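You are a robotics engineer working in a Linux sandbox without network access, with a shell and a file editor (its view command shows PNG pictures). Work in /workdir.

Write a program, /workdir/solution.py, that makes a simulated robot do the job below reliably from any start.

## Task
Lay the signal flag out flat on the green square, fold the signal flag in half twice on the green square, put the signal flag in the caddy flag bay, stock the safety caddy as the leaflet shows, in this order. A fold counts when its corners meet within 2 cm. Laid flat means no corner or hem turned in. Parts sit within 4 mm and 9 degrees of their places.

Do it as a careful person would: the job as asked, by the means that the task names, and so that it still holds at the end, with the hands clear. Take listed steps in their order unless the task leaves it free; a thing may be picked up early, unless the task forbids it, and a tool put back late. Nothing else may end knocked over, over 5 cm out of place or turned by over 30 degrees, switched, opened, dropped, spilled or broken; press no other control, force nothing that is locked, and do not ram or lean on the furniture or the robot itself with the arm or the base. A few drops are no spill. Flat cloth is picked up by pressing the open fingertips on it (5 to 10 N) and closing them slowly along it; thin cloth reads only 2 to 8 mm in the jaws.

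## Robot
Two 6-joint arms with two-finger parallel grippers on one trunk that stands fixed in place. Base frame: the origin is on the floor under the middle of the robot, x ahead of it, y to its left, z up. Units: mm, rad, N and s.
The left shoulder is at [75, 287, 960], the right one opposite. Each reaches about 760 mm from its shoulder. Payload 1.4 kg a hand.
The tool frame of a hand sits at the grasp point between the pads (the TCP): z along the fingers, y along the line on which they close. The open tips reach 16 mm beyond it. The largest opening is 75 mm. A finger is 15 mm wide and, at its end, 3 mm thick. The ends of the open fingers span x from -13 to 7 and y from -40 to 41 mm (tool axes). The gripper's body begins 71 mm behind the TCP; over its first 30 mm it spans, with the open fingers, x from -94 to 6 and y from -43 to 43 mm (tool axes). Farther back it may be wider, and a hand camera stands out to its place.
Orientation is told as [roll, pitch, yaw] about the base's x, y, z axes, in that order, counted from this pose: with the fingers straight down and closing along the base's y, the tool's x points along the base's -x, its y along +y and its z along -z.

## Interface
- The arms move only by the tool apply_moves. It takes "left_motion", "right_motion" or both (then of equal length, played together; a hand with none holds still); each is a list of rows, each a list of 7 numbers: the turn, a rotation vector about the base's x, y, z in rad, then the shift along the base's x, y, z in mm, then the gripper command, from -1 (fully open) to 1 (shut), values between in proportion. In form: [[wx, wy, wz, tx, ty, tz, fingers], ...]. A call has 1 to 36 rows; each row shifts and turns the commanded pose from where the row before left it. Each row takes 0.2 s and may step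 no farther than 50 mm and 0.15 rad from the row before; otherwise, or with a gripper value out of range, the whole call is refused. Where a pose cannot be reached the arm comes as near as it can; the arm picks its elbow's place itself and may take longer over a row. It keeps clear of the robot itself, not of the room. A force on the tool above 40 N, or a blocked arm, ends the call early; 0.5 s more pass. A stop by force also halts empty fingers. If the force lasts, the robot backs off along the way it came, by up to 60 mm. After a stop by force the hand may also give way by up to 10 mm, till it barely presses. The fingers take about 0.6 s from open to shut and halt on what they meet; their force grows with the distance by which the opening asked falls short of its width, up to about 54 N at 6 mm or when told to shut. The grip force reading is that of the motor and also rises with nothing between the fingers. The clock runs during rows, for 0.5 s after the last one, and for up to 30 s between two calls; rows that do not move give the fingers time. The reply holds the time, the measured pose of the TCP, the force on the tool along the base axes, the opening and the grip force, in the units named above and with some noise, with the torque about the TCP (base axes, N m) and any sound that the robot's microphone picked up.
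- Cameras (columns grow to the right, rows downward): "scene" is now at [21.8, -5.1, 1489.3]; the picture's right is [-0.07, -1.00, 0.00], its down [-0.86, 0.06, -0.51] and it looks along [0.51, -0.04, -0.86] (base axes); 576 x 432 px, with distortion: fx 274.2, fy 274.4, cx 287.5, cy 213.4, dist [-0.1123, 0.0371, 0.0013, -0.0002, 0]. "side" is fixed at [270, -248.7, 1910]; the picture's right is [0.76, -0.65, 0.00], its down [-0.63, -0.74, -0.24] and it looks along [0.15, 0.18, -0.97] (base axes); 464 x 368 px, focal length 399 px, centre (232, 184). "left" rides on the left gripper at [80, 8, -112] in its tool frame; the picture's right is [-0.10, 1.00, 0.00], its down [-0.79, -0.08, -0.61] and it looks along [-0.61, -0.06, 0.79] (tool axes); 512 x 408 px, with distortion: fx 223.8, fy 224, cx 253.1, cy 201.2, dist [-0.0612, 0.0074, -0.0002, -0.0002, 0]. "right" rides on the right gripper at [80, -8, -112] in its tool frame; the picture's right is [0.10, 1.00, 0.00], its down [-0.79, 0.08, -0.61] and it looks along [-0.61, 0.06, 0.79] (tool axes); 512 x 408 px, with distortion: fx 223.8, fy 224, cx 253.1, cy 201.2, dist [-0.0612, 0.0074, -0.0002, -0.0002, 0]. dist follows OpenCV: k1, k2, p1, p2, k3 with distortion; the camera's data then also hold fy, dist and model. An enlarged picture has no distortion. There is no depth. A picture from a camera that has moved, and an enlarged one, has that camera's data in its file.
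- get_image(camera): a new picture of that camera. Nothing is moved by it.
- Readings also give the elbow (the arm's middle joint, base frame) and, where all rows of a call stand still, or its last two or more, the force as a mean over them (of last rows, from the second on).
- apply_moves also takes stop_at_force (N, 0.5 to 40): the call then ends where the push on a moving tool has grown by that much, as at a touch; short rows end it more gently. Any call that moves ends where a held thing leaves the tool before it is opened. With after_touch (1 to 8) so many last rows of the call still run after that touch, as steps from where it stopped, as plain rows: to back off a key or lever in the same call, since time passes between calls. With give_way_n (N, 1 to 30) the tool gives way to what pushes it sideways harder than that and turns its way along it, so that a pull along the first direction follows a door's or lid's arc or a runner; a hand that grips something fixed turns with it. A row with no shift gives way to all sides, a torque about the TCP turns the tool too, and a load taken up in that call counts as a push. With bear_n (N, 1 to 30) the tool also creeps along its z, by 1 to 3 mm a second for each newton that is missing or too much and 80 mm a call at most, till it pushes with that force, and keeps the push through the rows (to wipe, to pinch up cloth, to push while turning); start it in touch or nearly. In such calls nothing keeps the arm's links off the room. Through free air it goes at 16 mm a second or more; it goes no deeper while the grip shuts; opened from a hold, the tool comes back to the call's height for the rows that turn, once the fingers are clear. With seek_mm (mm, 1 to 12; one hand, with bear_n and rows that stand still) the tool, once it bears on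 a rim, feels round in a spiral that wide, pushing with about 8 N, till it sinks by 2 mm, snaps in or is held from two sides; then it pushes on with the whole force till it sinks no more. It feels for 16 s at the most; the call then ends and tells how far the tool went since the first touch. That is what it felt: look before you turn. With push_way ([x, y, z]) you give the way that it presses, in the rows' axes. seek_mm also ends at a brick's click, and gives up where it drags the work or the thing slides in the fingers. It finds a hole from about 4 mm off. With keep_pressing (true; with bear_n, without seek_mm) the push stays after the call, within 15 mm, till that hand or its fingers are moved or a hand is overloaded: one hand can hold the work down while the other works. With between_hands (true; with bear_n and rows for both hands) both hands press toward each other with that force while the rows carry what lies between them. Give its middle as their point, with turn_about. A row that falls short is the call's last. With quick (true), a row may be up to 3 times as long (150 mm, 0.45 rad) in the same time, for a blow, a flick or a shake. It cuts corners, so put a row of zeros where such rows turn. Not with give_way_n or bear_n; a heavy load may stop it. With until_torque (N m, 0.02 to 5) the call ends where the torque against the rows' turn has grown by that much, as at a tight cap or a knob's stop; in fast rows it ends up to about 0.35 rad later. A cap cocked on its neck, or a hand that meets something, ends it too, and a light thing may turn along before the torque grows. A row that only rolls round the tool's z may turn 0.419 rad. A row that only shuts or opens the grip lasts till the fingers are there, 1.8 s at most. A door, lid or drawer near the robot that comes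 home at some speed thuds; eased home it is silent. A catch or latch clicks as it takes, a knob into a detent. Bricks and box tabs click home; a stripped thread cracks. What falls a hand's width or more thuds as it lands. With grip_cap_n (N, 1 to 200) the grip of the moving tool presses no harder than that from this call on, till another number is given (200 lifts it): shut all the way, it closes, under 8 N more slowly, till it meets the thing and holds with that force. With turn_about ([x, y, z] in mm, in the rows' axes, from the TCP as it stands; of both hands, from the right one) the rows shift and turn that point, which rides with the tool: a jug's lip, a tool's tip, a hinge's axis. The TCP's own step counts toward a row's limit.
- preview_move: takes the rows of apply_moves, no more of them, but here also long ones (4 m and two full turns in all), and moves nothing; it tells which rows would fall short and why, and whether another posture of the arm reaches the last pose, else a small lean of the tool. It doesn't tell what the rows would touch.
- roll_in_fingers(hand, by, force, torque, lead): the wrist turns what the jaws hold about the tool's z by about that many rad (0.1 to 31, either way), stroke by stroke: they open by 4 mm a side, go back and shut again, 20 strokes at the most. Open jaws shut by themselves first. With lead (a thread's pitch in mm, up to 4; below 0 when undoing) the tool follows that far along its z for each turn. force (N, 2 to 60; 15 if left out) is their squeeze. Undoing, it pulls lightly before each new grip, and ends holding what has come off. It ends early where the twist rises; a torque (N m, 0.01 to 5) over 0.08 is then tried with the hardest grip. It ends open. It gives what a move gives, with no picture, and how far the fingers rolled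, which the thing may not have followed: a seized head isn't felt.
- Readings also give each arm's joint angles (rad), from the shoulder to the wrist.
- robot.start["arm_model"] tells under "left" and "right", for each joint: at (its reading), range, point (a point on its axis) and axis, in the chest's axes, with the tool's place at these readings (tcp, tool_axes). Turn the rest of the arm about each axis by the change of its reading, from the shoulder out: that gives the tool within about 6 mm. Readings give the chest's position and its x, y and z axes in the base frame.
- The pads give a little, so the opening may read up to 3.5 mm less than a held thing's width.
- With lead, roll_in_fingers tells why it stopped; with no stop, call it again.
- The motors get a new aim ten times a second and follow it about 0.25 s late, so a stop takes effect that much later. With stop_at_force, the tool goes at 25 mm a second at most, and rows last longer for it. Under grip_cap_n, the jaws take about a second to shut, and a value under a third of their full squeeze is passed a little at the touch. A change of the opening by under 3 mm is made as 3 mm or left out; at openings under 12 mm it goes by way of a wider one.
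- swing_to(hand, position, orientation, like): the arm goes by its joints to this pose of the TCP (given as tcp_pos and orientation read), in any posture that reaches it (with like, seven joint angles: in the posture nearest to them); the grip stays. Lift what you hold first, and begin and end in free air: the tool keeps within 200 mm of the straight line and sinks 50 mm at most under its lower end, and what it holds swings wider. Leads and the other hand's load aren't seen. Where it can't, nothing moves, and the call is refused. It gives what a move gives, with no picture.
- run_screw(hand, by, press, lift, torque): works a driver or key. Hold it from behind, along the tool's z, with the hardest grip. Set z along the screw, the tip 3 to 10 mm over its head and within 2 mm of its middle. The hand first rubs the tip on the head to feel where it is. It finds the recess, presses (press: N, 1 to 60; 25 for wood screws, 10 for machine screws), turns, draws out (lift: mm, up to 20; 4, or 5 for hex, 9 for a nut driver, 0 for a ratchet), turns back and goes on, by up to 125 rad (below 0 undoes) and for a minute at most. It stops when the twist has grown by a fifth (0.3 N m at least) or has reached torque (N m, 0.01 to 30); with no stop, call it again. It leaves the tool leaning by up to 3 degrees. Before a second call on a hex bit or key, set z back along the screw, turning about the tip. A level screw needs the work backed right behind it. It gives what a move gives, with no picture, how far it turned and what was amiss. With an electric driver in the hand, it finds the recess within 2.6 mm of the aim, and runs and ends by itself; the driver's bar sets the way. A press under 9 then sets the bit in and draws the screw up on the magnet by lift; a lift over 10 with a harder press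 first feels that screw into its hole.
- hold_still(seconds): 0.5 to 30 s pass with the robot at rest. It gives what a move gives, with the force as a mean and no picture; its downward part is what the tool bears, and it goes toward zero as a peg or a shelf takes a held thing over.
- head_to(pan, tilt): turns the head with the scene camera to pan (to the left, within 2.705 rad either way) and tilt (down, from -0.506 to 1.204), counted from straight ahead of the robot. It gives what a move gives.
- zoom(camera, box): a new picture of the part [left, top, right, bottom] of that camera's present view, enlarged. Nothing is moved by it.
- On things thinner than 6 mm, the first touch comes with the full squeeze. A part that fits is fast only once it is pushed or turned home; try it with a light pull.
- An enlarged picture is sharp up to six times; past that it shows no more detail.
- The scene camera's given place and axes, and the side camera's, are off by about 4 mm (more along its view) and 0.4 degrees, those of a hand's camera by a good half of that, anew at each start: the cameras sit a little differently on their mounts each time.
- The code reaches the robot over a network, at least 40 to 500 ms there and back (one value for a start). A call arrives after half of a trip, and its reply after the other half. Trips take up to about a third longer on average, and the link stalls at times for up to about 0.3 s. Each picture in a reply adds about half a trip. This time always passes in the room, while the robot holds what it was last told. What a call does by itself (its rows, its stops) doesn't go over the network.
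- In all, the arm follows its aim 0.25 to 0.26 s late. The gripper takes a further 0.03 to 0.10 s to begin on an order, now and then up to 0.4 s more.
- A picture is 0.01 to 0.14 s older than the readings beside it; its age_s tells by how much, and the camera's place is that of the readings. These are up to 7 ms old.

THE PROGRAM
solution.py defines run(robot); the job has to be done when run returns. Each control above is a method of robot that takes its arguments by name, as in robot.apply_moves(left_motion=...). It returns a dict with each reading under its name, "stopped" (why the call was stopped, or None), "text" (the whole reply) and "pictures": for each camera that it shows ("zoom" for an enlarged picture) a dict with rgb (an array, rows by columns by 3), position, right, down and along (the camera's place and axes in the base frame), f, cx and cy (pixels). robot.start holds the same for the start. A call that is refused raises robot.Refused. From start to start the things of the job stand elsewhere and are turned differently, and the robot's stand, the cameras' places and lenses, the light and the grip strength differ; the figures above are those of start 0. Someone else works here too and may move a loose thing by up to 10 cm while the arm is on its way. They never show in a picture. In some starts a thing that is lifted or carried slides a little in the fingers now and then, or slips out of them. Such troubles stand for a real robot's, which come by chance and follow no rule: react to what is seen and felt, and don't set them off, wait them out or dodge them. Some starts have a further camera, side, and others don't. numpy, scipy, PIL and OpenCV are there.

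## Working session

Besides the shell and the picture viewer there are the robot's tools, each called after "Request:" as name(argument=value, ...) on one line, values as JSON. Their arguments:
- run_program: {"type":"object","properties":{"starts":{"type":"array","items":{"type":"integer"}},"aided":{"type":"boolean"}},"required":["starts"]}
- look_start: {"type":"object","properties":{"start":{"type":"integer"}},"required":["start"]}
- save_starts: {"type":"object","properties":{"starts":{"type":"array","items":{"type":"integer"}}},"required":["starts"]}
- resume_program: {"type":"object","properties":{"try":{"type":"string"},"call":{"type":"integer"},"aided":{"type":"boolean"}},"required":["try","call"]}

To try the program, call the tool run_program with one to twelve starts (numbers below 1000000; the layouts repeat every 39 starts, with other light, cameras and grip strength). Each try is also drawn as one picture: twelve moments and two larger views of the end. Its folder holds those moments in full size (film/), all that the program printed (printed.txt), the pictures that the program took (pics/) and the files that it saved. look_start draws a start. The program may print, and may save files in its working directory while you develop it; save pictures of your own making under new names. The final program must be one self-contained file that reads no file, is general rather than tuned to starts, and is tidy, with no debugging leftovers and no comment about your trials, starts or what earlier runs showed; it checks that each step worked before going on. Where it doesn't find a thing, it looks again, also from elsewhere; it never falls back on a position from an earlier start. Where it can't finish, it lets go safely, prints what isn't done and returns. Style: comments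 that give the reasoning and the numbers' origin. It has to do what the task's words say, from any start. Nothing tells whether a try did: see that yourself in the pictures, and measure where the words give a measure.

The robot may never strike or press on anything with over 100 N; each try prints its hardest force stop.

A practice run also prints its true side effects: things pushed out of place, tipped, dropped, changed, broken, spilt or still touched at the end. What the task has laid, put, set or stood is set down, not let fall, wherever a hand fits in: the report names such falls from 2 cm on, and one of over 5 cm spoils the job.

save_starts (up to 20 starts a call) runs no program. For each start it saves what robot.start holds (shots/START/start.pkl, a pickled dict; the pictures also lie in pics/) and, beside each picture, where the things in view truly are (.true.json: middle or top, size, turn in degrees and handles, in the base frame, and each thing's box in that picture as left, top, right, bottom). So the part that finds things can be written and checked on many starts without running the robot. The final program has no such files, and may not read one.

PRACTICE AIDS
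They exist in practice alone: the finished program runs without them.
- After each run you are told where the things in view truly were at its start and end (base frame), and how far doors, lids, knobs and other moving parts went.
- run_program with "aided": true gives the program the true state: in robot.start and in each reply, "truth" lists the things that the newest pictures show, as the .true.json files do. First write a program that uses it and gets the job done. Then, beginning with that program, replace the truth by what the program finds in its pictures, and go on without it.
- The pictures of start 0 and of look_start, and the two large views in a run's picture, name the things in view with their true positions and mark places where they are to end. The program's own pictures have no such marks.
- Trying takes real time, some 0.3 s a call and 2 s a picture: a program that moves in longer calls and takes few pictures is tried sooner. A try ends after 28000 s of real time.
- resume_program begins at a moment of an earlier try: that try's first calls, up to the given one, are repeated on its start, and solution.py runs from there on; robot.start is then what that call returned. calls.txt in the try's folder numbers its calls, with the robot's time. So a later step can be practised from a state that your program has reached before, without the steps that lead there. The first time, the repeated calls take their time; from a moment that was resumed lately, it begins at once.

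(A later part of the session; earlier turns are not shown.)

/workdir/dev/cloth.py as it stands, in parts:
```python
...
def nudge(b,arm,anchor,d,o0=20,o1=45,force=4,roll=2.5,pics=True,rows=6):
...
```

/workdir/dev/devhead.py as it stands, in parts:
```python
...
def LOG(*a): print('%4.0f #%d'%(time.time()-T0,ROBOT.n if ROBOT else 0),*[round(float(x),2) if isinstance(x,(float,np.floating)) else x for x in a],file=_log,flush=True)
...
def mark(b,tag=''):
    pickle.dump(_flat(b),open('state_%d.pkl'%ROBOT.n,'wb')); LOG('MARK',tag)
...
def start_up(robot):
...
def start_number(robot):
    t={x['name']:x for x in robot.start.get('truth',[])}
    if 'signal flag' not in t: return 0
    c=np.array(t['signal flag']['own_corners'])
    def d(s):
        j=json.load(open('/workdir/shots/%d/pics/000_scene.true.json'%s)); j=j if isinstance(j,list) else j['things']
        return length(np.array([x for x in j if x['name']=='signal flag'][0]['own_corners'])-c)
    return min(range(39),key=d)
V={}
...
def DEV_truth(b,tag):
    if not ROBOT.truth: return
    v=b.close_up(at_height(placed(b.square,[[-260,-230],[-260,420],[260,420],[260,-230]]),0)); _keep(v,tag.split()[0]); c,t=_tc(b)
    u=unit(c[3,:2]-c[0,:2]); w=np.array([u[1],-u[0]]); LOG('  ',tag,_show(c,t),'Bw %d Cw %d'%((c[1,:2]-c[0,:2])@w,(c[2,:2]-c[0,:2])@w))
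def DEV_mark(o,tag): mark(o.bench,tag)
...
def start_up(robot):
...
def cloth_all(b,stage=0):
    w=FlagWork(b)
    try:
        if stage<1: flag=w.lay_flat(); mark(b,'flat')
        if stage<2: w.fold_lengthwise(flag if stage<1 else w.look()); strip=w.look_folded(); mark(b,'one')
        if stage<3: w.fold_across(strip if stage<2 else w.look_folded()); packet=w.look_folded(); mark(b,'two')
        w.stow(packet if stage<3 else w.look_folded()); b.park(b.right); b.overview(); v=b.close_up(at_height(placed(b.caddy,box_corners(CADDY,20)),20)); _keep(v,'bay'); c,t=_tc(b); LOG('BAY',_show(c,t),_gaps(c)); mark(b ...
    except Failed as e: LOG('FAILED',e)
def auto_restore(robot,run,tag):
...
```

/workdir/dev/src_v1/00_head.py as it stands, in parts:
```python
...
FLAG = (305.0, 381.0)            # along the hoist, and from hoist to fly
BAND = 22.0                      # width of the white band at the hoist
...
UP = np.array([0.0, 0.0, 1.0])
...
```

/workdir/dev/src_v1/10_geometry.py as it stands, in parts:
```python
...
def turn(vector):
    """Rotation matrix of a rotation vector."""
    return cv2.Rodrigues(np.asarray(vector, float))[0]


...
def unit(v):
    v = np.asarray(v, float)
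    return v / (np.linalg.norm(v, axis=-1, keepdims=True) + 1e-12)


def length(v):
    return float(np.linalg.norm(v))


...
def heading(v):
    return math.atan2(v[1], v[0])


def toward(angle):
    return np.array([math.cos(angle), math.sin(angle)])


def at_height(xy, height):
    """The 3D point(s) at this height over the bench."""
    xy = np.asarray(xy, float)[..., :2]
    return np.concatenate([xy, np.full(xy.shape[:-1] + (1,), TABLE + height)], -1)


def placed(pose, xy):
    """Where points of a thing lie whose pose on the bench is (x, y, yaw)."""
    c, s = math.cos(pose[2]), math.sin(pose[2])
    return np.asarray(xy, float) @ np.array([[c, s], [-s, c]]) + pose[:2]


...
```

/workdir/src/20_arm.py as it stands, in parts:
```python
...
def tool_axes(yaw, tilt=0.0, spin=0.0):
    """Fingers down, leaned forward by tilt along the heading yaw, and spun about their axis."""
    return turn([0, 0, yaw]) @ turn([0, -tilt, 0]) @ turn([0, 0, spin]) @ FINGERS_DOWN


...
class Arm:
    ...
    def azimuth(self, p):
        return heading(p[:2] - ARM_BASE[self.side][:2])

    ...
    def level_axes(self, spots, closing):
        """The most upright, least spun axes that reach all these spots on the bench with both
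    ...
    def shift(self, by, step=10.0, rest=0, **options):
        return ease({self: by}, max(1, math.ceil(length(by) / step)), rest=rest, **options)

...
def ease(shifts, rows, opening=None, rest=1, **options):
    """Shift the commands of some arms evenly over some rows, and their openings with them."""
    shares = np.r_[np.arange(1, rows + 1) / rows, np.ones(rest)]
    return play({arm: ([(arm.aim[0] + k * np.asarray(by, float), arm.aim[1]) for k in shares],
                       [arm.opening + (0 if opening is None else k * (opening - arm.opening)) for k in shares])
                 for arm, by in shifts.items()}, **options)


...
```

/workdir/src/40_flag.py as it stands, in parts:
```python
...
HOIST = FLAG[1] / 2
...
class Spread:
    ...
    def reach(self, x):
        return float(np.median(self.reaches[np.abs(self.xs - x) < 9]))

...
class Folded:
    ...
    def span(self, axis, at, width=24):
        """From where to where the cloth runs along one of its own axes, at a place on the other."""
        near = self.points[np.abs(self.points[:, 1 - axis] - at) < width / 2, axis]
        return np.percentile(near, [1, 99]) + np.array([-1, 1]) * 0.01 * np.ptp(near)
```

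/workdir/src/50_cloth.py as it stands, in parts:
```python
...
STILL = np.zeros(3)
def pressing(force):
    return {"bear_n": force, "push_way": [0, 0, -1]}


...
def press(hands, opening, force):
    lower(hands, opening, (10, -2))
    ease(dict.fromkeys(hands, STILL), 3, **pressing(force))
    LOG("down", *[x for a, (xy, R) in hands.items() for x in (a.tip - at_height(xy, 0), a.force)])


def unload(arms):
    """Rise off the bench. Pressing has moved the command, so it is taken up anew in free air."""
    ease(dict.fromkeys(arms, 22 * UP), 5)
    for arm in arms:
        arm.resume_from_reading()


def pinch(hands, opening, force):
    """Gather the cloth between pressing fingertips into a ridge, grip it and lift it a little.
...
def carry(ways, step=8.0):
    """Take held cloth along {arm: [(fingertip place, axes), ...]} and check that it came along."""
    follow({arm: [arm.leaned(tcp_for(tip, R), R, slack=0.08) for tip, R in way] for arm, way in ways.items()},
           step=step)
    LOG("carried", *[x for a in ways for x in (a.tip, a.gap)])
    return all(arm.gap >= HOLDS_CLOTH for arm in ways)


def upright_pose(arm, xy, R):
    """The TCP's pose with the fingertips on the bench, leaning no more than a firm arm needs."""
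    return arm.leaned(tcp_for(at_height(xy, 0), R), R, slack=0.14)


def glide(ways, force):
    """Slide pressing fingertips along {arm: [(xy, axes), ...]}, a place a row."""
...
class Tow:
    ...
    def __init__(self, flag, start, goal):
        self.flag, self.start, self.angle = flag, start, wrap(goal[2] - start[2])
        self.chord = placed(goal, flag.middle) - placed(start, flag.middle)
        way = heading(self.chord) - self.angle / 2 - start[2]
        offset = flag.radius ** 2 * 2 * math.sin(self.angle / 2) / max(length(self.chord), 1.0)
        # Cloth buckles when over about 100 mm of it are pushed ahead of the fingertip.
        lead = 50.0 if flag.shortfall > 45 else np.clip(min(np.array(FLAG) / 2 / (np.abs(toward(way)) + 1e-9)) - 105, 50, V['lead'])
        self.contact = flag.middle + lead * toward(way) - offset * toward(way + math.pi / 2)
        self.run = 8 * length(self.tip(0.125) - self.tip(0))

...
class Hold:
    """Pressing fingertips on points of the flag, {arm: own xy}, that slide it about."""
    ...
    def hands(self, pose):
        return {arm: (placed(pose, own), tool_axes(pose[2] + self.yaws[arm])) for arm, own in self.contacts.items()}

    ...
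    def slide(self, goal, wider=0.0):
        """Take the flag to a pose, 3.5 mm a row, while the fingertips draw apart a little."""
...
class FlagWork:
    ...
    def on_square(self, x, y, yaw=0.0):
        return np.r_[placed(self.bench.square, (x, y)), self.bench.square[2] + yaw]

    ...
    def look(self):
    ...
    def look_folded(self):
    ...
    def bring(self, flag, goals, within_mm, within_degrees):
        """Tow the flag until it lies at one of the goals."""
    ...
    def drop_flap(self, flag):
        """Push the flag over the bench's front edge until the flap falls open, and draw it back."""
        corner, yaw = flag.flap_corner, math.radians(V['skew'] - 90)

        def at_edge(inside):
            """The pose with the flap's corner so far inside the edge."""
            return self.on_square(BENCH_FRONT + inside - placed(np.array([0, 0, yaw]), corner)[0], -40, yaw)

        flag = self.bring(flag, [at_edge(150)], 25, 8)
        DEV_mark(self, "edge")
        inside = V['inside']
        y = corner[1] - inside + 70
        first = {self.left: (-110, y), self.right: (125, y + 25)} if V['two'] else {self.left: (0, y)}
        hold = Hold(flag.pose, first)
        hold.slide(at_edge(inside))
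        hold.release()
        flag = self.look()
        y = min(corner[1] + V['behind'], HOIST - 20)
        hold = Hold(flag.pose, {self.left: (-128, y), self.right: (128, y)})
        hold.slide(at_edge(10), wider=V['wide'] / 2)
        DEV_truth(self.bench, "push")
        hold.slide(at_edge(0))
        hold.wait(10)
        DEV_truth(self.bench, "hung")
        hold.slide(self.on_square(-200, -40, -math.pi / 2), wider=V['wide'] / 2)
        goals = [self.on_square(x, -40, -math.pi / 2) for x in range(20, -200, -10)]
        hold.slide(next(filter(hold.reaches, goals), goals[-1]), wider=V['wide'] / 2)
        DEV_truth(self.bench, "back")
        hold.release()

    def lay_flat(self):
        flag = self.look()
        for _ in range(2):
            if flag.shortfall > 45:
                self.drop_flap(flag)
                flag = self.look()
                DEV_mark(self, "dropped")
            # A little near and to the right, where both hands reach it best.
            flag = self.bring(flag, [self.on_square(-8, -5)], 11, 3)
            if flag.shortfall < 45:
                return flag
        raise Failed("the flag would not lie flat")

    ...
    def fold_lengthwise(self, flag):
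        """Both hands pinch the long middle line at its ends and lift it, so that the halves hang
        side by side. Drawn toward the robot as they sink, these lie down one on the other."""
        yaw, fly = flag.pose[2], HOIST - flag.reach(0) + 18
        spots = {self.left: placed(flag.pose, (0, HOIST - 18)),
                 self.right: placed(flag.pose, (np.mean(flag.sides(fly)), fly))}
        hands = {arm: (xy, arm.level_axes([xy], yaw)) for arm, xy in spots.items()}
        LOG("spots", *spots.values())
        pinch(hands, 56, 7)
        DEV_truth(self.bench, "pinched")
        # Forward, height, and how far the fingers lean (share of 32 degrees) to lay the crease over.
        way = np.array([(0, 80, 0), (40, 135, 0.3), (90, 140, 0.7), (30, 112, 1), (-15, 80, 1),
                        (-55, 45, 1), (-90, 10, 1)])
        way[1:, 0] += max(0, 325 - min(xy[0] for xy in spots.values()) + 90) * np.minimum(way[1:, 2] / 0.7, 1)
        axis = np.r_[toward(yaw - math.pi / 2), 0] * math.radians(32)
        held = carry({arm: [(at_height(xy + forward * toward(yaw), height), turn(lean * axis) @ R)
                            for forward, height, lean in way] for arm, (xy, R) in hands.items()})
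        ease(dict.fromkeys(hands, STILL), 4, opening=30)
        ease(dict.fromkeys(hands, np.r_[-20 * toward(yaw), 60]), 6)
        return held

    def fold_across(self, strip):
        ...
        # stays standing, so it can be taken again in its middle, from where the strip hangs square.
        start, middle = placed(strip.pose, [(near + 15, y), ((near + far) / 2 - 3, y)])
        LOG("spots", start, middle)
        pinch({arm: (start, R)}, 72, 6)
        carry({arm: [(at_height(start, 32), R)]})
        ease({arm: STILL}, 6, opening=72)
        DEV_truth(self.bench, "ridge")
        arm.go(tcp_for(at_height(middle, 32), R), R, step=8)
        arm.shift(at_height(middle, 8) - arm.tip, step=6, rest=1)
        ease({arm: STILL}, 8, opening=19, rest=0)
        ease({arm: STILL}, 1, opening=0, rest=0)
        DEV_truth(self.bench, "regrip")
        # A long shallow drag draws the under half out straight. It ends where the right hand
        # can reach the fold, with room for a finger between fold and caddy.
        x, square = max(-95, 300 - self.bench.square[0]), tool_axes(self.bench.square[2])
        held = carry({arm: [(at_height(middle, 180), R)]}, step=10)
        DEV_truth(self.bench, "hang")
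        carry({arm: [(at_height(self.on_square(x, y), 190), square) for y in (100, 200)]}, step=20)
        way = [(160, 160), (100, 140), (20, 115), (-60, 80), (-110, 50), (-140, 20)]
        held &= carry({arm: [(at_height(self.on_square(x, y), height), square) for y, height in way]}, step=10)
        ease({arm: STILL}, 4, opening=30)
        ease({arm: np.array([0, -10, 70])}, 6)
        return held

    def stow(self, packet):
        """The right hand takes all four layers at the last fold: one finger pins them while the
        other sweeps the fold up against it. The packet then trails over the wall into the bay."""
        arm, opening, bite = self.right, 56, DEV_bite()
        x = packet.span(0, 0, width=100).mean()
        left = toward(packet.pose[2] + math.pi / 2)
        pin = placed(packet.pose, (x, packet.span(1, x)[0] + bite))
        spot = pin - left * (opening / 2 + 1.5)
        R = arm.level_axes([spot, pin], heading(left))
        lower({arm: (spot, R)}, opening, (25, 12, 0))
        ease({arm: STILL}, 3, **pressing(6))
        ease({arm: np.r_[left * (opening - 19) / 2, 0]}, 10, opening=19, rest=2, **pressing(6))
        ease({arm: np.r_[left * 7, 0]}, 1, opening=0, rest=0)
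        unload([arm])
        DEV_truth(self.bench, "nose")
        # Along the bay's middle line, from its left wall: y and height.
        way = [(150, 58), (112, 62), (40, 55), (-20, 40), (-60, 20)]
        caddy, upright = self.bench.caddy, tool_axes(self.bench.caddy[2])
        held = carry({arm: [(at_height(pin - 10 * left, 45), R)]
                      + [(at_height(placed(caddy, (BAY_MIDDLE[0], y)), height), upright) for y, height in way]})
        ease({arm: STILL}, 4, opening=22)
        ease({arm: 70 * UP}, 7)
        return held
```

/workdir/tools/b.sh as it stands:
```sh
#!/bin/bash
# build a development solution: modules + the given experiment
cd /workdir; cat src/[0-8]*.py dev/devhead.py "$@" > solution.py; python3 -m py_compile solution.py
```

```bash
cd /workdir; cat > dev/t4.py <<'E'
import re,numpy as np
for s in (0,1,2,3,4,5,6,7,8,10):
    L=open('runs/118_start%d/log.txt'%s).read().split('MARK one')[1].split('\n'); P=open('runs/118_start%d/log.txt'%s).read().split('MARK one')[0].split('\n')
    g=lambda l:np.array(re.findall(r'(-?\d+),(-?\d+),(-?\d+)',l),int)
    one=g([l for l in P if 'FOLDED' in l][-1])
    sp=[float(x) for x in re.findall(r'-?\d+\.?\d*',[l for l in L if 'spots' in l][0].split('spots')[1])]
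    o=[]
    for c in [one]+[g([l for l in L if t in l][0]) for t in (' ridge',' regrip')]:
        o.append(((c[0,1]+c[3,1])/2-sp[3])-(sp[3]-(c[1,1]+c[2,1])/2))
    h=g([l for l in L if ' hang' in l][0]); t=g([l for l in L if 'FOLDED' in l][0])
    rg=c
    print(s,'hoist-fly: one %.0f ridge %.0f regrip %.0f'%tuple(o),'hang',(h[1,2]+h[2,2]-h[0,2]-h[3,2])/2,'final',(t[0,1]+t[3,1]-t[1,1]-t[2,1])/2,'| x skew one',(one[0,0]+one[3,0]-one[1,0]-one[2,0])/2,'regrip',(rg[0,0]+rg[3,0]-rg[1,0]-rg[2,0])/2,'hang',(h[0,0]+h[3,0]-h[1,0]-h[2,0])/2,'final',(t[0,0]+t[3,0]-t[1,0]-t[2,0])/2, 'len',(one[0,1]+one[3,1]-one[1,1]-one[2,1])/2,(rg[0,1]+rg[3,1]-rg[1,1]-rg[2,1])/2,[l.split('down')[1] for l in L if ' down' in l][0])
E
python3 dev/t4.py
```

```text
0 hoist-fly: one -11 ridge -7 regrip -10 hang -13.0 final -2.5 | x skew one 2.0 regrip 0.5 hang 4.5 final 1.0 len 371.0 312.5  [-1.36  0.13 -2.24] [-0.13 -0.02  7.04]
1 hoist-fly: one 0 ridge 0 regrip -1 hang -0.5 final 12.0 | x skew one -10.0 regrip -9.5 hang -6.0 final -1.5 len 356.5 302.5  [-1.83  0.09 -0.56] [-0.84 -0.41  6.85]
2 hoist-fly: one -19 ridge -18 regrip -18 hang -25.0 final -17.5 | x skew one -0.5 regrip -0.5 hang 8.0 final 2.5 len 374.0 304.0  [0.88 0.45 2.21] [-0.3  -0.68  9.07]
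3 hoist-fly: one -6 ridge -11 regrip -2 hang -7.5 final -1.0 | x skew one -18.0 regrip -23.5 hang -1.0 final -8.5 len 365.5 310.0  [-1.53  0.53  2.73] [ 1.46 -0.68  8.59]
4 hoist-fly: one -15 ridge -16 regrip -13 hang -8.5 final 3.0 | x skew one 3.0 regrip 4.5 hang 8.5 final 4.5 len 376.0 296.5  [-0.03  0.25  1.3 ] [1.19 1.5  9.31]
5 hoist-fly: one -22 ridge -20 regrip -29 hang -30.5 final -25.5 | x skew one 1.0 regrip 13.5 hang 10.0 final 8.5 len 346.0 295.5  [-0.97  0.52  2.32] [ 0.63 -0.71  9.08]
6 hoist-fly: one -3 ridge -2 regrip -8 hang -24.5 final -15.5 | x skew one -14.0 regrip -9.5 hang 20.0 final 23.0 len 360.0 310.0  [-1.05 -0.03  1.48] [-0.75  1.59  8.68]
7 hoist-fly: one -12 ridge -16 regrip -20 hang -13.0 final -7.0 | x skew one 3.5 regrip -1.0 hang 2.5 final 3.0 len 345.0 278.5  [-0.25 -0.12  1.53] [-1.9   1.53  7.54]
8 hoist-fly: one -13 ridge -18 regrip -26 hang -23.0 final -17.5 | x skew one -16.5 regrip -7.0 hang -2.0 final 0.5 len 367.0 302.5  [-1.31  0.47 -1.99] [ 0.78 -0.64  7.3 ]
10 hoist-fly: one -13 ridge -10 regrip 4 hang 10.0 final 23.0 | x skew one -4.0 regrip -21.5 hang -32.0 final -35.0 len 371.0 317.0  [-2.37  0.66  1.24] [-0.39  0.88  8.93]
```

```bash
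cd /workdir; python3 - <<'E'
s=open('src/50_cloth.py').read()
def rep(a,b):
    global s
    assert s.count(a)==1,(a,s.count(a)); s=s.replace(a,b)
rep("V['lead']","70")
rep("math.radians(V['skew'] - 90)","math.radians(-104)")
rep("""        inside = V['inside']
        y = corner[1] - inside + 70
        first = {self.left: (-110, y), self.right: (125, y + 25)} if V['two'] else {self.left: (0, y)}
        hold = Hold(flag.pose, first)
        hold.slide(at_edge(inside))
""","""        hold = Hold(flag.pose, {self.left: (0, corner[1] - 35)})
        hold.slide(at_edge(105))
""")
rep("corner[1] + V['behind']","corner[1] + 65")
rep("hold.slide(at_edge(10), wider=V['wide'] / 2)\n        DEV_truth(self.bench, \"push\")\n        ","")
rep("hold.slide(self.on_square(-200, -40, -math.pi / 2), wider=V['wide'] / 2)","hold.slide(self.on_square(-200, -40, -math.pi / 2), wider=V['wide'] / 3)")
rep("goals[-1]), wider=V['wide'] / 2)","goals[-1]), wider=V['wide'] * 2 / 3)")
rep("""            # A little near and to the right, where both hands reach it best.
            flag = self.bring(flag, [self.on_square(-8, -5)], 11, 3)
            if flag.shortfall < 45:
                return flag
""","""            # Within the square, it goes toward where both hands reach it best.
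            goal = self.on_square(np.clip(430 - self.bench.square[0], -8, 10), -5)
            flag = self.bring(flag, [goal], 11, 3)
            DEV_mark(self, "placed")
            if flag.shortfall < 45:
                return self.bring(self.smooth_hoist(flag), [goal], 17, 4)
""")
rep("""    def lay_flat(self):""","""    def nudge(self, start, end):
        \"\"\"Slide a pressing fingertip from one spot to another.\"\"\"
        arm = self.left
        R = tool_axes(arm.azimuth(start)) if V.get('narrow') is None else arm.level_axes([start, end], heading(end - start) + V['narrow'] * math.pi / 2)
        press({arm: (start, upright_pose(arm, start, R)[1])}, 0, 3)
        glide({arm: [(xy, R) for xy in np.linspace(start, end, math.ceil(length(end - start) / 2.5) + 1)[1:]]}, 3)
        unload([arm])

    def smooth_hoist(self, flag):
        \"\"\"Ripples that shorten the hoist would hide where its middle is. Draw its ends outward.\"\"\"
        for end, out in ((0, -1), (1, 1)):
            sides = flag.sides(HOIST - BAND - 12)
            slack = FLAG[0] - np.ptp(sides)
            LOG("slack", slack, FLAG[0] - np.ptp(flag.sides(-160)))
            if slack > 5:
                self.nudge(*placed(flag.pose, [(sides[end] + out * run, HOIST - 16) for run in (-20, slack - 15)]))
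                flag = self.look()
                DEV_mark(self, "smooth")
        return flag

    def lay_flat(self):""")
rep("""        spots = {self.left: placed(flag.pose, (0, HOIST - 18)),
                 self.right: placed(flag.pose, (np.mean(flag.sides(fly)), fly))}""","""        spots = {self.left: placed(flag.pose, (np.mean(flag.sides(HOIST - BAND - 12)) + 1, HOIST - 18)),
                 self.right: placed(flag.pose, (np.mean(flag.sides(fly)) + 5, fly))}""")
rep("pinch(hands, 56, 7)\n","pinch(hands, V['gather'], 7)\n")
rep("""        held = carry({arm: [(at_height(xy + forward * toward(yaw), height), turn(lean * axis) @ R)
                            for forward, height, lean in way] for arm, (xy, R) in hands.items()})
        ease(dict.fromkeys(hands, STILL), 4, opening=30)
""","""        stretch = V['stretch'] and np.clip(FLAG[1] - flag.reach(0), 0, 20) + V['stretch']
        apart = unit(spots[self.left] - spots[self.right]) * stretch / 2
        LOG("stretch", stretch)
        ways = {arm: [(at_height(xy + side * apart + forward * toward(yaw), height), turn(lean * axis) @ R)
                      for forward, height, lean in way] for (arm, (xy, R)), side in zip(hands.items(), (1, -1))}
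        carry({arm: way[:3] for arm, way in ways.items()})
        DEV_truth(self.bench, "up")
        LOG("pull", self.left.force, self.right.force)
        held = carry({arm: way[3:] for arm, way in ways.items()})
        DEV_truth(self.bench, "laid")
        ease(dict.fromkeys(hands, 5 * UP), 4, opening=22)
""")
rep("""        arm.shift(at_height(middle, 8) - arm.tip, step=6, rest=1)
        ease({arm: STILL}, 8, opening=19, rest=0)
""","""        arm.shift(at_height(middle, 8) - arm.tip, step=6, rest=1)
        if V['press']:
            ease({arm: at_height(middle, -2) - arm.tip}, 3)
            ease({arm: STILL}, 3, **pressing(5))
            ease({arm: STILL}, 10, opening=19, rest=1, **pressing(5))
        else:
            ease({arm: STILL}, 8, opening=19, rest=0)
""")
rep("""        DEV_truth(self.bench, "regrip")
""","""        if V['press']:
            unload([arm])
        DEV_truth(self.bench, "regrip")
""")
rep("""    def stow(self, packet):""","""    def square_up(self, packet):
        \"\"\"Push in what sticks out at the loose corners, first at the far edge, then at the end.\"\"\"
        depth = V['depth']; V['narrow'] = V['side']
        left = packet.span(1, packet.size[0] / 2 - 25, width=40)[1]
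        far = packet.span(0, left - 28, width=40)[1]
        self.nudge(*placed(packet.pose, [(far + 14, left - 30), (far - depth, left - 30)]))
        DEV_truth(self.bench, "xpush")
        self.nudge(*placed(packet.pose, [(far - depth - 12, left + 14), (far - depth - 12, left - depth)]))

    def stow(self, packet):""")
rep("(-20, 40), (-60, 20)]","(-30, 40), (-76, 20)]")
open('src/50_cloth.py','w').write(s)
s=open('dev/devhead.py').read()
rep("packet=w.look_folded(); mark(b,'two')\n","packet=w.look_folded(); mark(b,'two')\n        if V.get('depth'): w.square_up(packet); packet=w.look_folded(); mark(b,'squared')\n")
open('dev/devhead.py','w').write(s)
E
cat > dev/e107.py <<'E'
def run(robot):
    n=start_number(robot); b=start_up(robot); LOG('start',n); mark(b,'ready')
    V.update(wide=(0,20)[n//6],stretch=(0,4,11)[n%3],gather=(56,44)[n%2],press=n//2%2,bias=5,bite=32,depth=(16,24)[n//4%2],side=(n+n//2)%2)
    LOG('VARIANT',V)
    cloth_all(b)
E
tools/b.sh dev/e107.py; sed -n '/def drop_flap/,/def nudge/p' src/50_cloth.py
```

```text
    def drop_flap(self, flag):
        """Push the flag over the bench's front edge until the flap falls open, and draw it back."""
        corner, yaw = flag.flap_corner, math.radians(-104)

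        def at_edge(inside):
            """The pose with the flap's corner so far inside the edge."""
            return self.on_square(BENCH_FRONT + inside - placed(np.array([0, 0, yaw]), corner)[0], -40, yaw)

        flag = self.bring(flag, [at_edge(150)], 25, 8)
        DEV_mark(self, "edge")
        hold = Hold(flag.pose, {self.left: (0, corner[1] - 35)})
        hold.slide(at_edge(105))
        hold.release()
        flag = self.look()
        y = min(corner[1] + 65, HOIST - 20)
        hold = Hold(flag.pose, {self.left: (-128, y), self.right: (128, y)})
        hold.slide(at_edge(0))
        hold.wait(10)
        DEV_truth(self.bench, "hung")
        hold.slide(self.on_square(-200, -40, -math.pi / 2), wider=V['wide'] / 3)
        goals = [self.on_square(x, -40, -math.pi / 2) for x in range(20, -200, -10)]
        hold.slide(next(filter(hold.reaches, goals), goals[-1]), wider=V['wide'] * 2 / 3)
        DEV_truth(self.bench, "back")
        hold.release()

    def nudge(self, start, end):
```

Request:
run_program(starts=[0,1,2,3,4,5,6,7,8,9,10,11], aided=true)

```text
start 0: the program ran to its end; ended at 625 s after 255 calls; force stops 0; side effects: none; picture: runs/122_start0/film.png
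truly, at the start (base frame, mm): signal flag middle [485.0, 176.0, 743.0], its own corners [[326.0, 320.0, 740.0], [334.0, 25.0, 740.0], [550.0, 239.0, 741.0], [629.0, 351.0, 740.0]], 74% lying open; green square top [485.0, 215.0, 740.0], turned -90.0 degrees; caddy flag bay top [437.0, -135.0, 744.0], turned -90.0 degrees; signal horn middle [485.0, -342.0, 804.0], turned 43.0 degrees; flashlight middle [572.0, -547.0, 797.0], turned 57.0 degrees; spare plug tube middle [487.0, -420.0, 790.0], turned -137.0 degrees; shear pin tube middle [365.0, -455.0, 775.0], turned -53.0 degrees; large bung middle [425.0, -474.0, 782.0], turned 18.0 degrees; medium bung middle [553.0, -440.0, 776.0], turned -125.0 degrees; small bung middle [420.0, -359.0, 770.0], turned -109.0 degrees; patch tub middle [360.0, -324.0, 778.0], turned -177.0 degrees; safety caddy middle [500.0, -135.0, 760.0], turned -90.0 degrees
truly, at the end (base frame, mm): signal flag middle [425.0, -156.0, 747.0], its own corners [[471.0, -50.0, 744.0], [492.0, -93.0, 745.0], [498.0, -92.0, 744.0], [476.0, -61.0, 749.0]], 21% lying open; green square top [485.0, 215.0, 740.0], turned -90.0 degrees; caddy flag bay top [437.0, -135.0, 744.0], turned -90.0 degrees; signal horn middle [485.0, -342.0, 804.0], turned 43.0 degrees; flashlight middle [572.0, -547.0, 797.0], turned 57.0 degrees; spare plug tube middle [487.0, -420.0, 790.0], turned -137.0 degrees; shear pin tube middle [365.0, -455.0, 775.0], turned -53.0 degrees; large bung middle [425.0, -474.0, 782.0], turned 18.0 degrees; medium bung middle [553.0, -440.0, 776.0], turned -125.0 degrees; small bung middle [420.0, -359.0, 770.0], turned -109.0 degrees; patch tub middle [360.0, -324.0, 778.0], turned -177.0 degrees

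start 1: the program ran to its end; ended at 547 s after 254 calls; force stops 0; side effects: none; picture: runs/122_start1/film.png
truly, at the start (base frame, mm): signal flag middle [489.0, 249.0, 743.0], its own corners [[344.0, 408.0, 740.0], [324.0, 111.0, 740.0], [559.0, 306.0, 741.0], [649.0, 409.0, 740.0]], 73% lying open; green square top [435.0, 265.0, 740.0], turned -90.0 degrees; caddy flag bay top [387.0, -85.0, 744.0], turned -90.0 degrees; signal horn middle [485.0, -509.0, 804.0], turned 178.0 degrees; flashlight middle [275.0, -406.0, 797.0], turned 103.0 degrees; spare plug tube middle [461.0, -387.0, 790.0], turned 80.0 degrees; shear pin tube middle [460.0, -247.0, 775.0], turned -164.0 degrees; large bung middle [327.0, -320.0, 782.0], turned -122.0 degrees; medium bung middle [579.0, -302.0, 776.0], turned 136.0 degrees; small bung middle [466.0, -294.0, 770.0], turned 91.0 degrees; patch tub middle [374.0, -451.0, 778.0], turned 118.0 degrees; safety caddy middle [450.0, -85.0, 760.0], turned -90.0 degrees
truly, at the end (base frame, mm): signal flag middle [375.0, -100.0, 748.0], its own corners [[449.0, -26.0, 744.0], [431.0, -21.0, 747.0], [442.0, -23.0, 744.0], [439.0, -32.0, 747.0]], 19% lying open; green square top [435.0, 265.0, 740.0], turned -90.0 degrees; caddy flag bay top [387.0, -85.0, 744.0], turned -90.0 degrees; signal horn middle [485.0, -509.0, 804.0], turned 178.0 degrees; flashlight middle [275.0, -406.0, 797.0], turned 103.0 degrees; spare plug tube middle [461.0, -387.0, 790.0], turned 80.0 degrees; shear pin tube middle [460.0, -247.0, 775.0], turned -164.0 degrees; large bung middle [327.0, -320.0, 782.0], turned -122.0 degrees; medium bung middle [579.0, -302.0, 776.0], turned 136.0 degrees; small bung middle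 [466.0, -294.0, 770.0], turned 91.0 degrees; patch tub middle [374.0, -451.0, 778.0], turned 118.0 degrees

start 2: the program ran to its end; ended at 614 s after 256 calls; force stops 0; side effects: none; picture: runs/122_start2/film.png
truly, at the start (base frame, mm): signal flag middle [428.0, 57.0, 743.0], its own corners [[264.0, 194.0, 740.0], [284.0, -101.0, 740.0], [491.0, 122.0, 741.0], [566.0, 237.0, 740.0]], 74% lying open; green square top [385.0, 65.0, 740.0], turned -90.0 degrees; caddy flag bay top [337.0, -285.0, 744.0], turned -90.0 degrees; signal horn middle [250.0, -458.0, 804.0], turned -14.0 degrees; flashlight middle [541.0, -605.0, 797.0], turned -105.0 degrees; spare plug tube middle [340.0, -595.0, 790.0], turned -40.0 degrees; shear pin tube middle [330.0, -531.0, 775.0], turned -87.0 degrees; large bung middle [409.0, -502.0, 782.0], turned 150.0 degrees; medium bung middle [264.0, -550.0, 776.0], turned -42.0 degrees; small bung middle [307.0, -648.0, 770.0], turned -138.0 degrees; patch tub middle [590.0, -459.0, 778.0], turned -33.0 degrees; safety caddy middle [400.0, -285.0, 760.0], turned -90.0 degrees
truly, at the end (base frame, mm): signal flag middle [335.0, -302.0, 748.0], its own corners [[402.0, -228.0, 744.0], [391.0, -219.0, 744.0], [401.0, -223.0, 744.0], [384.0, -235.0, 748.0]], 18% lying open; green square top [385.0, 65.0, 740.0], turned -90.0 degrees; caddy flag bay top [337.0, -285.0, 744.0], turned -90.0 degrees; signal horn middle [250.0, -458.0, 804.0], turned -14.0 degrees; flashlight middle [541.0, -605.0, 797.0], turned -105.0 degrees; spare plug tube middle [340.0, -595.0, 790.0], turned -40.0 degrees; shear pin tube middle [330.0, -531.0, 775.0], turned -87.0 degrees; large bung middle [409.0, -502.0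, 782.0], turned 150.0 degrees; medium bung middle [264.0, -550.0, 776.0], turned -42.0 degrees; small bung middle [307.0, -648.0, 770.0], turned -138.0 degrees; patch tub middle [590.0, -459.0, 778.0], turned -33.0 degrees

start 3: the program ran to its end; ended at 599 s after 248 calls; force stops 0; side effects: none; picture: runs/122_start3/film.png
truly, at the start (base frame, mm): signal flag middle [406.0, 226.0, 743.0], its own corners [[251.0, 374.0, 740.0], [252.0, 78.0, 740.0], [474.0, 287.0, 741.0], [555.0, 397.0, 740.0]], 74% lying open; green square top [385.0, 165.0, 740.0], turned -90.0 degrees; caddy flag bay top [337.0, -185.0, 744.0], turned -90.0 degrees; signal horn middle [493.0, -414.0, 804.0], turned 88.0 degrees; flashlight middle [448.0, -586.0, 797.0], turned -145.0 degrees; spare plug tube middle [548.0, -353.0, 790.0], turned 94.0 degrees; shear pin tube middle [284.0, -476.0, 775.0], turned -75.0 degrees; large bung middle [541.0, -500.0, 782.0], turned 78.0 degrees; medium bung middle [476.0, -497.0, 776.0], turned 87.0 degrees; small bung middle [401.0, -454.0, 770.0], turned -171.0 degrees; patch tub middle [411.0, -380.0, 778.0], turned 134.0 degrees; safety caddy middle [400.0, -185.0, 760.0], turned -90.0 degrees
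truly, at the end (base frame, mm): signal flag middle [329.0, -197.0, 748.0], its own corners [[388.0, -108.0, 749.0], [378.0, -110.0, 746.0], [382.0, -100.0, 744.0], [395.0, -136.0, 750.0]], 21% lying open; green square top [385.0, 165.0, 740.0], turned -90.0 degrees; caddy flag bay top [337.0, -185.0, 744.0], turned -90.0 degrees; signal horn middle [493.0, -414.0, 804.0], turned 88.0 degrees; flashlight middle [448.0, -586.0, 797.0], turned -145.0 degrees; spare plug tube middle [548.0, -353.0, 790.0], turned 94.0 degrees; shear pin tube middle [284.0, -476.0, 775.0], turned -75.0 degrees; large bung middle [541.0, -500.0, 782.0], turned 78.0 degrees; medium bung middle [476.0, -497.0, 776.0], turned 87.0 degrees; small bung middle [401.0, -454.0, 770.0], turned -171.0 degrees; patch tub middle [411.0, -380.0, 778.0], turned 134.0 degrees

start 4: the program ran to its end; ended at 554 s after 245 calls; force stops 0; side effects: none; picture: runs/122_start4/film.png
truly, at the start (base frame, mm): signal flag middle [405.0, 248.0, 743.0], its own corners [[246.0, 393.0, 740.0], [254.0, 97.0, 740.0], [471.0, 311.0, 741.0], [550.0, 422.0, 740.0]], 74% lying open; green square top [385.0, 215.0, 740.0], turned -90.0 degrees; caddy flag bay top [337.0, -135.0, 744.0], turned -90.0 degrees; signal horn middle [478.0, -419.0, 804.0], turned -173.0 degrees; flashlight middle [479.0, -318.0, 797.0], turned -49.0 degrees; spare plug tube middle [236.0, -500.0, 790.0], turned 112.0 degrees; shear pin tube middle [384.0, -419.0, 775.0], turned 0.0 degrees; large bung middle [574.0, -480.0, 782.0], turned -177.0 degrees; medium bung middle [289.0, -308.0, 776.0], turned 157.0 degrees; small bung middle [307.0, -451.0, 770.0], turned -119.0 degrees; patch tub middle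 [355.0, -307.0, 778.0], turned 51.0 degrees; safety caddy middle [400.0, -135.0, 760.0], turned -90.0 degrees
truly, at the end (base frame, mm): signal flag middle [325.0, -151.0, 748.0], its own corners [[392.0, -76.0, 744.0], [373.0, -68.0, 746.0], [377.0, -68.0, 744.0], [375.0, -70.0, 746.0]], 20% lying open; green square top [385.0, 215.0, 740.0], turned -90.0 degrees; caddy flag bay top [337.0, -135.0, 744.0], turned -90.0 degrees; signal horn middle [478.0, -419.0, 804.0], turned -173.0 degrees; flashlight middle [479.0, -318.0, 797.0], turned -49.0 degrees; spare plug tube middle [236.0, -500.0, 790.0], turned 112.0 degrees; shear pin tube middle [384.0, -419.0, 775.0], turned 0.0 degrees; large bung middle [574.0, -480.0, 782.0], turned -177.0 degrees; medium bung middle [289.0, -308.0, 776.0], turned 157.0 degrees; small bung middle [307.0, -451.0, 770.0], turned -119.0 degrees; patch tub middle [355.0, -307.0, 778.0], turned 51.0 degrees

start 5: the program ran to its end; ended at 601 s after 253 calls; force stops 0; side effects: none; picture: runs/122_start5/film.png
truly, at the start (base frame, mm): signal flag middle [524.0, 188.0, 743.0], its own corners [[407.0, 367.0, 740.0], [340.0, 80.0, 740.0], [604.0, 232.0, 741.0], [708.0, 321.0, 740.0]], 74% lying open; green square top [485.0, 165.0, 740.0], turned -90.0 degrees; caddy flag bay top [437.0, -185.0, 744.0], turned -90.0 degrees; signal horn middle [344.0, -497.0, 804.0], turned -89.0 degrees; flashlight middle [675.0, -384.0, 797.0], turned -139.0 degrees; spare plug tube middle [553.0, -406.0, 790.0], turned -67.0 degrees; shear pin tube middle [603.0, -505.0, 775.0], turned 167.0 degrees; large bung middle [472.0, -405.0, 782.0], turned -118.0 degrees; medium bung middle [529.0, -502.0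, 776.0], turned 10.0 degrees; small bung middle [347.0, -372.0, 770.0], turned 57.0 degrees; patch tub middle [699.0, -532.0, 778.0], turned 63.0 degrees; safety caddy middle [500.0, -185.0, 760.0], turned -90.0 degrees
truly, at the end (base frame, mm): signal flag middle [428.0, -201.0, 748.0], its own corners [[485.0, -130.0, 749.0], [468.0, -114.0, 750.0], [479.0, -114.0, 744.0], [497.0, -155.0, 747.0]], 17% lying open; green square top [485.0, 165.0, 740.0], turned -90.0 degrees; caddy flag bay top [437.0, -185.0, 744.0], turned -90.0 degrees; signal horn middle [344.0, -497.0, 804.0], turned -89.0 degrees; flashlight middle [675.0, -384.0, 797.0], turned -139.0 degrees; spare plug tube middle [553.0, -406.0, 790.0], turned -67.0 degrees; shear pin tube middle [603.0, -505.0, 775.0], turned 167.0 degrees; large bung middle [472.0, -405.0, 782.0], turned -118.0 degrees; medium bung middle [529.0, -502.0, 776.0], turned 10.0 degrees; small bung middle [347.0, -372.0, 770.0], turned 57.0 degrees; patch tub middle [699.0, -532.0, 778.0], turned 63.0 degrees

start 6: the program ran to its end; ended at 563 s after 247 calls; force stops 0; side effects: none; picture: runs/122_start6/film.png
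truly, at the start (base frame, mm): signal flag middle [449.0, 106.0, 743.0], its own corners [[302.0, 263.0, 740.0], [287.0, -33.0, 740.0], [520.0, 163.0, 741.0], [607.0, 268.0, 740.0]], 74% lying open; green square top [435.0, 115.0, 740.0], turned -90.0 degrees; caddy flag bay top [387.0, -235.0, 744.0], turned -90.0 degrees; signal horn middle [546.0, -601.0, 804.0], turned 3.0 degrees; flashlight middle [245.0, -379.0, 797.0], turned -29.0 degrees; spare plug tube middle [536.0, -460.0, 790.0], turned -33.0 degrees; shear pin tube middle [303.0, -458.0, 775.0], turned -100.0 degrees; large bung middle [566.0, -530.0, 782.0], turned 43.0 degrees; medium bung middle [330.0, -405.0, 776.0], turned -78.0 degrees; small bung middle [456.0, -439.0, 770.0], turned 122.0 degrees; patch tub middle [369.0, -501.0, 778.0], turned 18.0 degrees; safety caddy middle [450.0, -235.0, 760.0], turned -90.0 degrees
truly, at the end (base frame, mm): signal flag middle [381.0, -247.0, 752.0], its own corners [[405.0, -156.0, 755.0], [414.0, -172.0, 747.0], [436.0, -190.0, 744.0], [446.0, -194.0, 760.0]], 16% lying open; green square top [435.0, 115.0, 740.0], turned -90.0 degrees; caddy flag bay top [387.0, -235.0, 744.0], turned -90.0 degrees; signal horn middle [546.0, -601.0, 804.0], turned 3.0 degrees; flashlight middle [245.0, -379.0, 797.0], turned -29.0 degrees; spare plug tube middle [536.0, -460.0, 790.0], turned -33.0 degrees; shear pin tube middle [303.0, -458.0, 775.0], turned -100.0 degrees; large bung middle [566.0, -530.0, 782.0], turned 43.0 degrees; medium bung middle [330.0, -405.0, 776.0], turned -78.0 degrees; small bung middle [456.0, -439.0, 770.0], turned 122.0 degrees; patch tub middle [369.0, -501.0, 778.0], turned 18.0 degrees

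start 7: the program ran to its end; ended at 604 s after 248 calls; force stops 0; side effects: none; picture: runs/122_start7/film.png
truly, at the start (base frame, mm): signal flag middle [488.0, 92.0, 743.0], its own corners [[359.0, 263.0, 740.0], [312.0, -29.0, 740.0], [565.0, 141.0, 741.0], [663.0, 236.0, 740.0]], 73% lying open; green square top [485.0, 65.0, 740.0], turned -90.0 degrees; caddy flag bay top [437.0, -285.0, 744.0], turned -90.0 degrees; signal horn middle [487.0, -545.0, 804.0], turned 176.0 degrees; flashlight middle [694.0, -443.0, 797.0], turned -169.0 degrees; spare plug tube middle [342.0, -532.0, 790.0], turned 60.0 degrees; shear pin tube middle [525.0, -719.0, 775.0], turned 115.0 degrees; large bung middle [433.0, -471.0, 782.0], turned -46.0 degrees; medium bung middle [572.0, -475.0, 776.0], turned -57.0 degrees; small bung middle [466.0, -609.0, 770.0], turned 148.0 degrees; patch tub middle [586.0, -557.0, 778.0], turned 58.0 degrees
truly, at the end (base frame, mm): signal flag middle [426.0, -305.0, 748.0], its own corners [[500.0, -236.0, 747.0], [486.0, -233.0, 748.0], [481.0, -232.0, 744.0], [474.0, -245.0, 755.0]], 17% lying open; green square top [485.0, 65.0, 740.0], turned -90.0 degrees; caddy flag bay top [437.0, -285.0, 744.0], turned -90.0 degrees; signal horn middle [487.0, -545.0, 804.0], turned 176.0 degrees; flashlight middle [694.0, -443.0, 797.0], turned -169.0 degrees; spare plug tube middle [342.0, -532.0, 790.0], turned 60.0 degrees; shear pin tube middle [525.0, -719.0, 775.0], turned 115.0 degrees; large bung middle [433.0, -471.0, 782.0], turned -46.0 degrees; medium bung middle [572.0, -475.0, 776.0], turned -57.0 degrees; small bung middle [466.0, -609.0, 770.0], turned 148.0 degrees; patch tub middle [586.0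, -557.0, 778.0], turned 58.0 degrees

start 8: the program ran to its end; ended at 521 s after 234 calls; force stops 0; side effects: none; picture: runs/122_start8/film.png
truly, at the start (base frame, mm): signal flag middle [432.0, 244.0, 743.0], its own corners [[259.0, 370.0, 740.0], [298.0, 78.0, 740.0], [492.0, 313.0, 741.0], [557.0, 432.0, 740.0]], 74% lying open; green square top [435.0, 265.0, 740.0], turned -90.0 degrees; caddy flag bay top [387.0, -85.0, 744.0], turned -90.0 degrees; signal horn middle [760.0, -279.0, 804.0], turned 140.0 degrees; flashlight middle [442.0, -398.0, 797.0], turned 173.0 degrees; spare plug tube middle [348.0, -430.0, 790.0], turned -127.0 degrees; shear pin tube middle [545.0, -348.0, 775.0], turned 41.0 degrees; large bung middle [366.0, -329.0, 782.0], turned 138.0 degrees; medium bung middle [458.0, -341.0, 776.0], turned -82.0 degrees; small bung middle [294.0, -288.0, 770.0], turned 55.0 degrees; patch tub middle [295.0, -370.0, 778.0], turned 179.0 degrees; safety caddy middle [450.0, -85.0, 760.0], turned -90.0 degrees
truly, at the end (base frame, mm): signal flag middle [368.0, -104.0, 748.0], its own corners [[415.0, -32.0, 746.0], [409.0, -25.0, 746.0], [420.0, -15.0, 744.0], [420.0, -29.0, 754.0]], 17% lying open; green square top [435.0, 265.0, 740.0], turned -90.0 degrees; caddy flag bay top [387.0, -85.0, 744.0], turned -90.0 degrees; signal horn middle [760.0, -279.0, 804.0], turned 140.0 degrees; flashlight middle [442.0, -398.0, 797.0], turned 173.0 degrees; spare plug tube middle [348.0, -430.0, 790.0], turned -127.0 degrees; shear pin tube middle [545.0, -348.0, 775.0], turned 41.0 degrees; large bung middle [366.0, -329.0, 782.0], turned 138.0 degrees; medium bung middle [458.0, -341.0, 776.0], turned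 -82.0 degrees; small bung middle [294.0, -288.0, 770.0], turned 55.0 degrees; patch tub middle [295.0, -370.0, 778.0], turned 179.0 degrees

start 9: the program ran to its end; ended at 504 s after 234 calls; force stops 0; side effects: none; picture: runs/122_start9/film.png
truly, at the start (base frame, mm): signal flag middle [480.0, 224.0, 743.0], its own corners [[330.0, 377.0, 740.0], [321.0, 81.0, 740.0], [550.0, 282.0, 741.0], [635.0, 389.0, 740.0]], 74% lying open; green square top [435.0, 215.0, 740.0], turned -90.0 degrees; caddy flag bay top [387.0, -135.0, 744.0], turned -90.0 degrees; signal horn middle [344.0, -391.0, 804.0], turned 115.0 degrees; flashlight middle [591.0, -375.0, 797.0], turned -27.0 degrees; spare plug tube middle [465.0, -376.0, 790.0], turned -173.0 degrees; shear pin tube middle [260.0, -338.0, 775.0], turned 173.0 degrees; large bung middle [388.0, -304.0, 782.0], turned -103.0 degrees; medium bung middle [588.0, -483.0, 776.0], turned -137.0 degrees; small bung middle [331.0, -307.0, 770.0], turned 122.0 degrees; patch tub middle [486.0, -307.0, 778.0], turned 159.0 degrees; safety caddy middle [450.0, -135.0, 760.0], turned -90.0 degrees
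truly, at the end (base frame, mm): signal flag middle [377.0, -151.0, 748.0], its own corners [[438.0, -76.0, 757.0], [412.0, -75.0, 745.0], [431.0, -68.0, 753.0], [435.0, -91.0, 757.0]], 19% lying open; green square top [435.0, 215.0, 740.0], turned -90.0 degrees; caddy flag bay top [387.0, -135.0, 744.0], turned -90.0 degrees; signal horn middle [344.0, -391.0, 804.0], turned 115.0 degrees; flashlight middle [591.0, -375.0, 797.0], turned -27.0 degrees; spare plug tube middle [465.0, -376.0, 790.0], turned -173.0 degrees; shear pin tube middle [260.0, -338.0, 775.0], turned 173.0 degrees; large bung middle [388.0, -304.0, 782.0], turned -103.0 degrees; medium bung middle [588.0, -483.0, 776.0], turned -137.0 degrees; small bung middle [331.0, -307.0, 770.0], turned 122.0 degrees; patch tub middle [486.0, -307.0, 778.0], turned 159.0 degrees

start 10: the program ran to its end; ended at 603 s after 248 calls; force stops 1, the hardest at 41 N; side effects: none; picture: runs/122_start10/film.png
truly, at the start (base frame, mm): signal flag middle [473.0, 227.0, 743.0], its own corners [[319.0, 375.0, 740.0], [318.0, 80.0, 740.0], [541.0, 288.0, 741.0], [624.0, 396.0, 740.0]], 73% lying open; green square top [435.0, 165.0, 740.0], turned -90.0 degrees; caddy flag bay top [387.0, -185.0, 744.0], turned -90.0 degrees; signal horn middle [525.0, -440.0, 804.0], turned 0.0 degrees; flashlight middle [356.0, -448.0, 797.0], turned 126.0 degrees; spare plug tube middle [431.0, -448.0, 790.0], turned 119.0 degrees; shear pin tube middle [318.0, -338.0, 775.0], turned -179.0 degrees; large bung middle [446.0, -568.0, 782.0], turned -8.0 degrees; medium bung middle [274.0, -394.0, 776.0], turned -152.0 degrees; small bung middle [475.0, -355.0, 770.0], turned -168.0 degrees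; patch tub middle [551.0, -362.0, 778.0], turned 156.0 degrees; safety caddy middle [450.0, -185.0, 760.0], turned -90.0 degrees
truly, at the end (base frame, mm): signal flag middle [383.0, -208.0, 753.0], its own corners [[429.0, -90.0, 751.0], [288.0, -213.0, 787.0], [388.0, -130.0, 745.0], [410.0, -99.0, 745.0]], 20% lying open; green square top [435.0, 165.0, 740.0], turned -90.0 degrees; caddy flag bay top [387.0, -185.0, 744.0], turned -90.0 degrees; signal horn middle [525.0, -440.0, 804.0], turned 0.0 degrees; flashlight middle [356.0, -448.0, 797.0], turned 126.0 degrees; spare plug tube middle [431.0, -448.0, 790.0], turned 119.0 degrees; shear pin tube middle [318.0, -338.0, 775.0], turned -179.0 degrees; large bung middle [446.0, -568.0, 782.0], turned -8.0 degrees; medium bung middle [274.0, -394.0, 776.0], turned -152.0 degrees; small bung middle [475.0, -355.0, 770.0], turned -168.0 degrees; patch tub middle [551.0, -362.0, 778.0], turned 156.0 degrees

start 11: the program ran to its end; ended at 534 s after 247 calls; force stops 0; side effects: none; picture: runs/122_start11/film.png
truly, at the start (base frame, mm): signal flag middle [449.0, 167.0, 743.0], its own corners [[329.0, 345.0, 740.0], [266.0, 57.0, 740.0], [529.0, 211.0, 741.0], [631.0, 302.0, 740.0]], 74% lying open; green square top [385.0, 165.0, 740.0], turned -90.0 degrees; caddy flag bay top [337.0, -185.0, 744.0], turned -90.0 degrees; signal horn middle [652.0, -438.0, 804.0], turned -76.0 degrees; flashlight middle [303.0, -545.0, 797.0], turned 157.0 degrees; spare plug tube middle [480.0, -347.0, 790.0], turned -63.0 degrees; shear pin tube middle [485.0, -452.0, 775.0], turned 175.0 degrees; large bung middle [409.0, -369.0, 782.0], turned -14.0 degrees; medium bung middle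 [535.0, -413.0, 776.0], turned -122.0 degrees; small bung middle [323.0, -487.0, 770.0], turned 9.0 degrees; patch tub middle [228.0, -357.0, 778.0], turned -52.0 degrees; safety caddy middle [400.0, -185.0, 760.0], turned -90.0 degrees
truly, at the end (base frame, mm): signal flag middle [340.0, -195.0, 752.0], its own corners [[392.0, -131.0, 755.0], [395.0, -132.0, 744.0], [402.0, -129.0, 744.0], [407.0, -163.0, 748.0]], 14% lying open; green square top [385.0, 165.0, 740.0], turned -90.0 degrees; caddy flag bay top [337.0, -187.0, 744.0], turned -90.0 degrees; signal horn middle [652.0, -438.0, 804.0], turned -76.0 degrees; flashlight middle [303.0, -545.0, 797.0], turned 157.0 degrees; spare plug tube middle [480.0, -347.0, 790.0], turned -63.0 degrees; shear pin tube middle [485.0, -452.0, 775.0], turned 175.0 degrees; large bung middle [409.0, -369.0, 782.0], turned -14.0 degrees; medium bung middle [535.0, -413.0, 776.0], turned -122.0 degrees; small bung middle [323.0, -487.0, 770.0], turned 9.0 degrees; patch tub middle [228.0, -357.0, 778.0], turned -52.0 degrees
```

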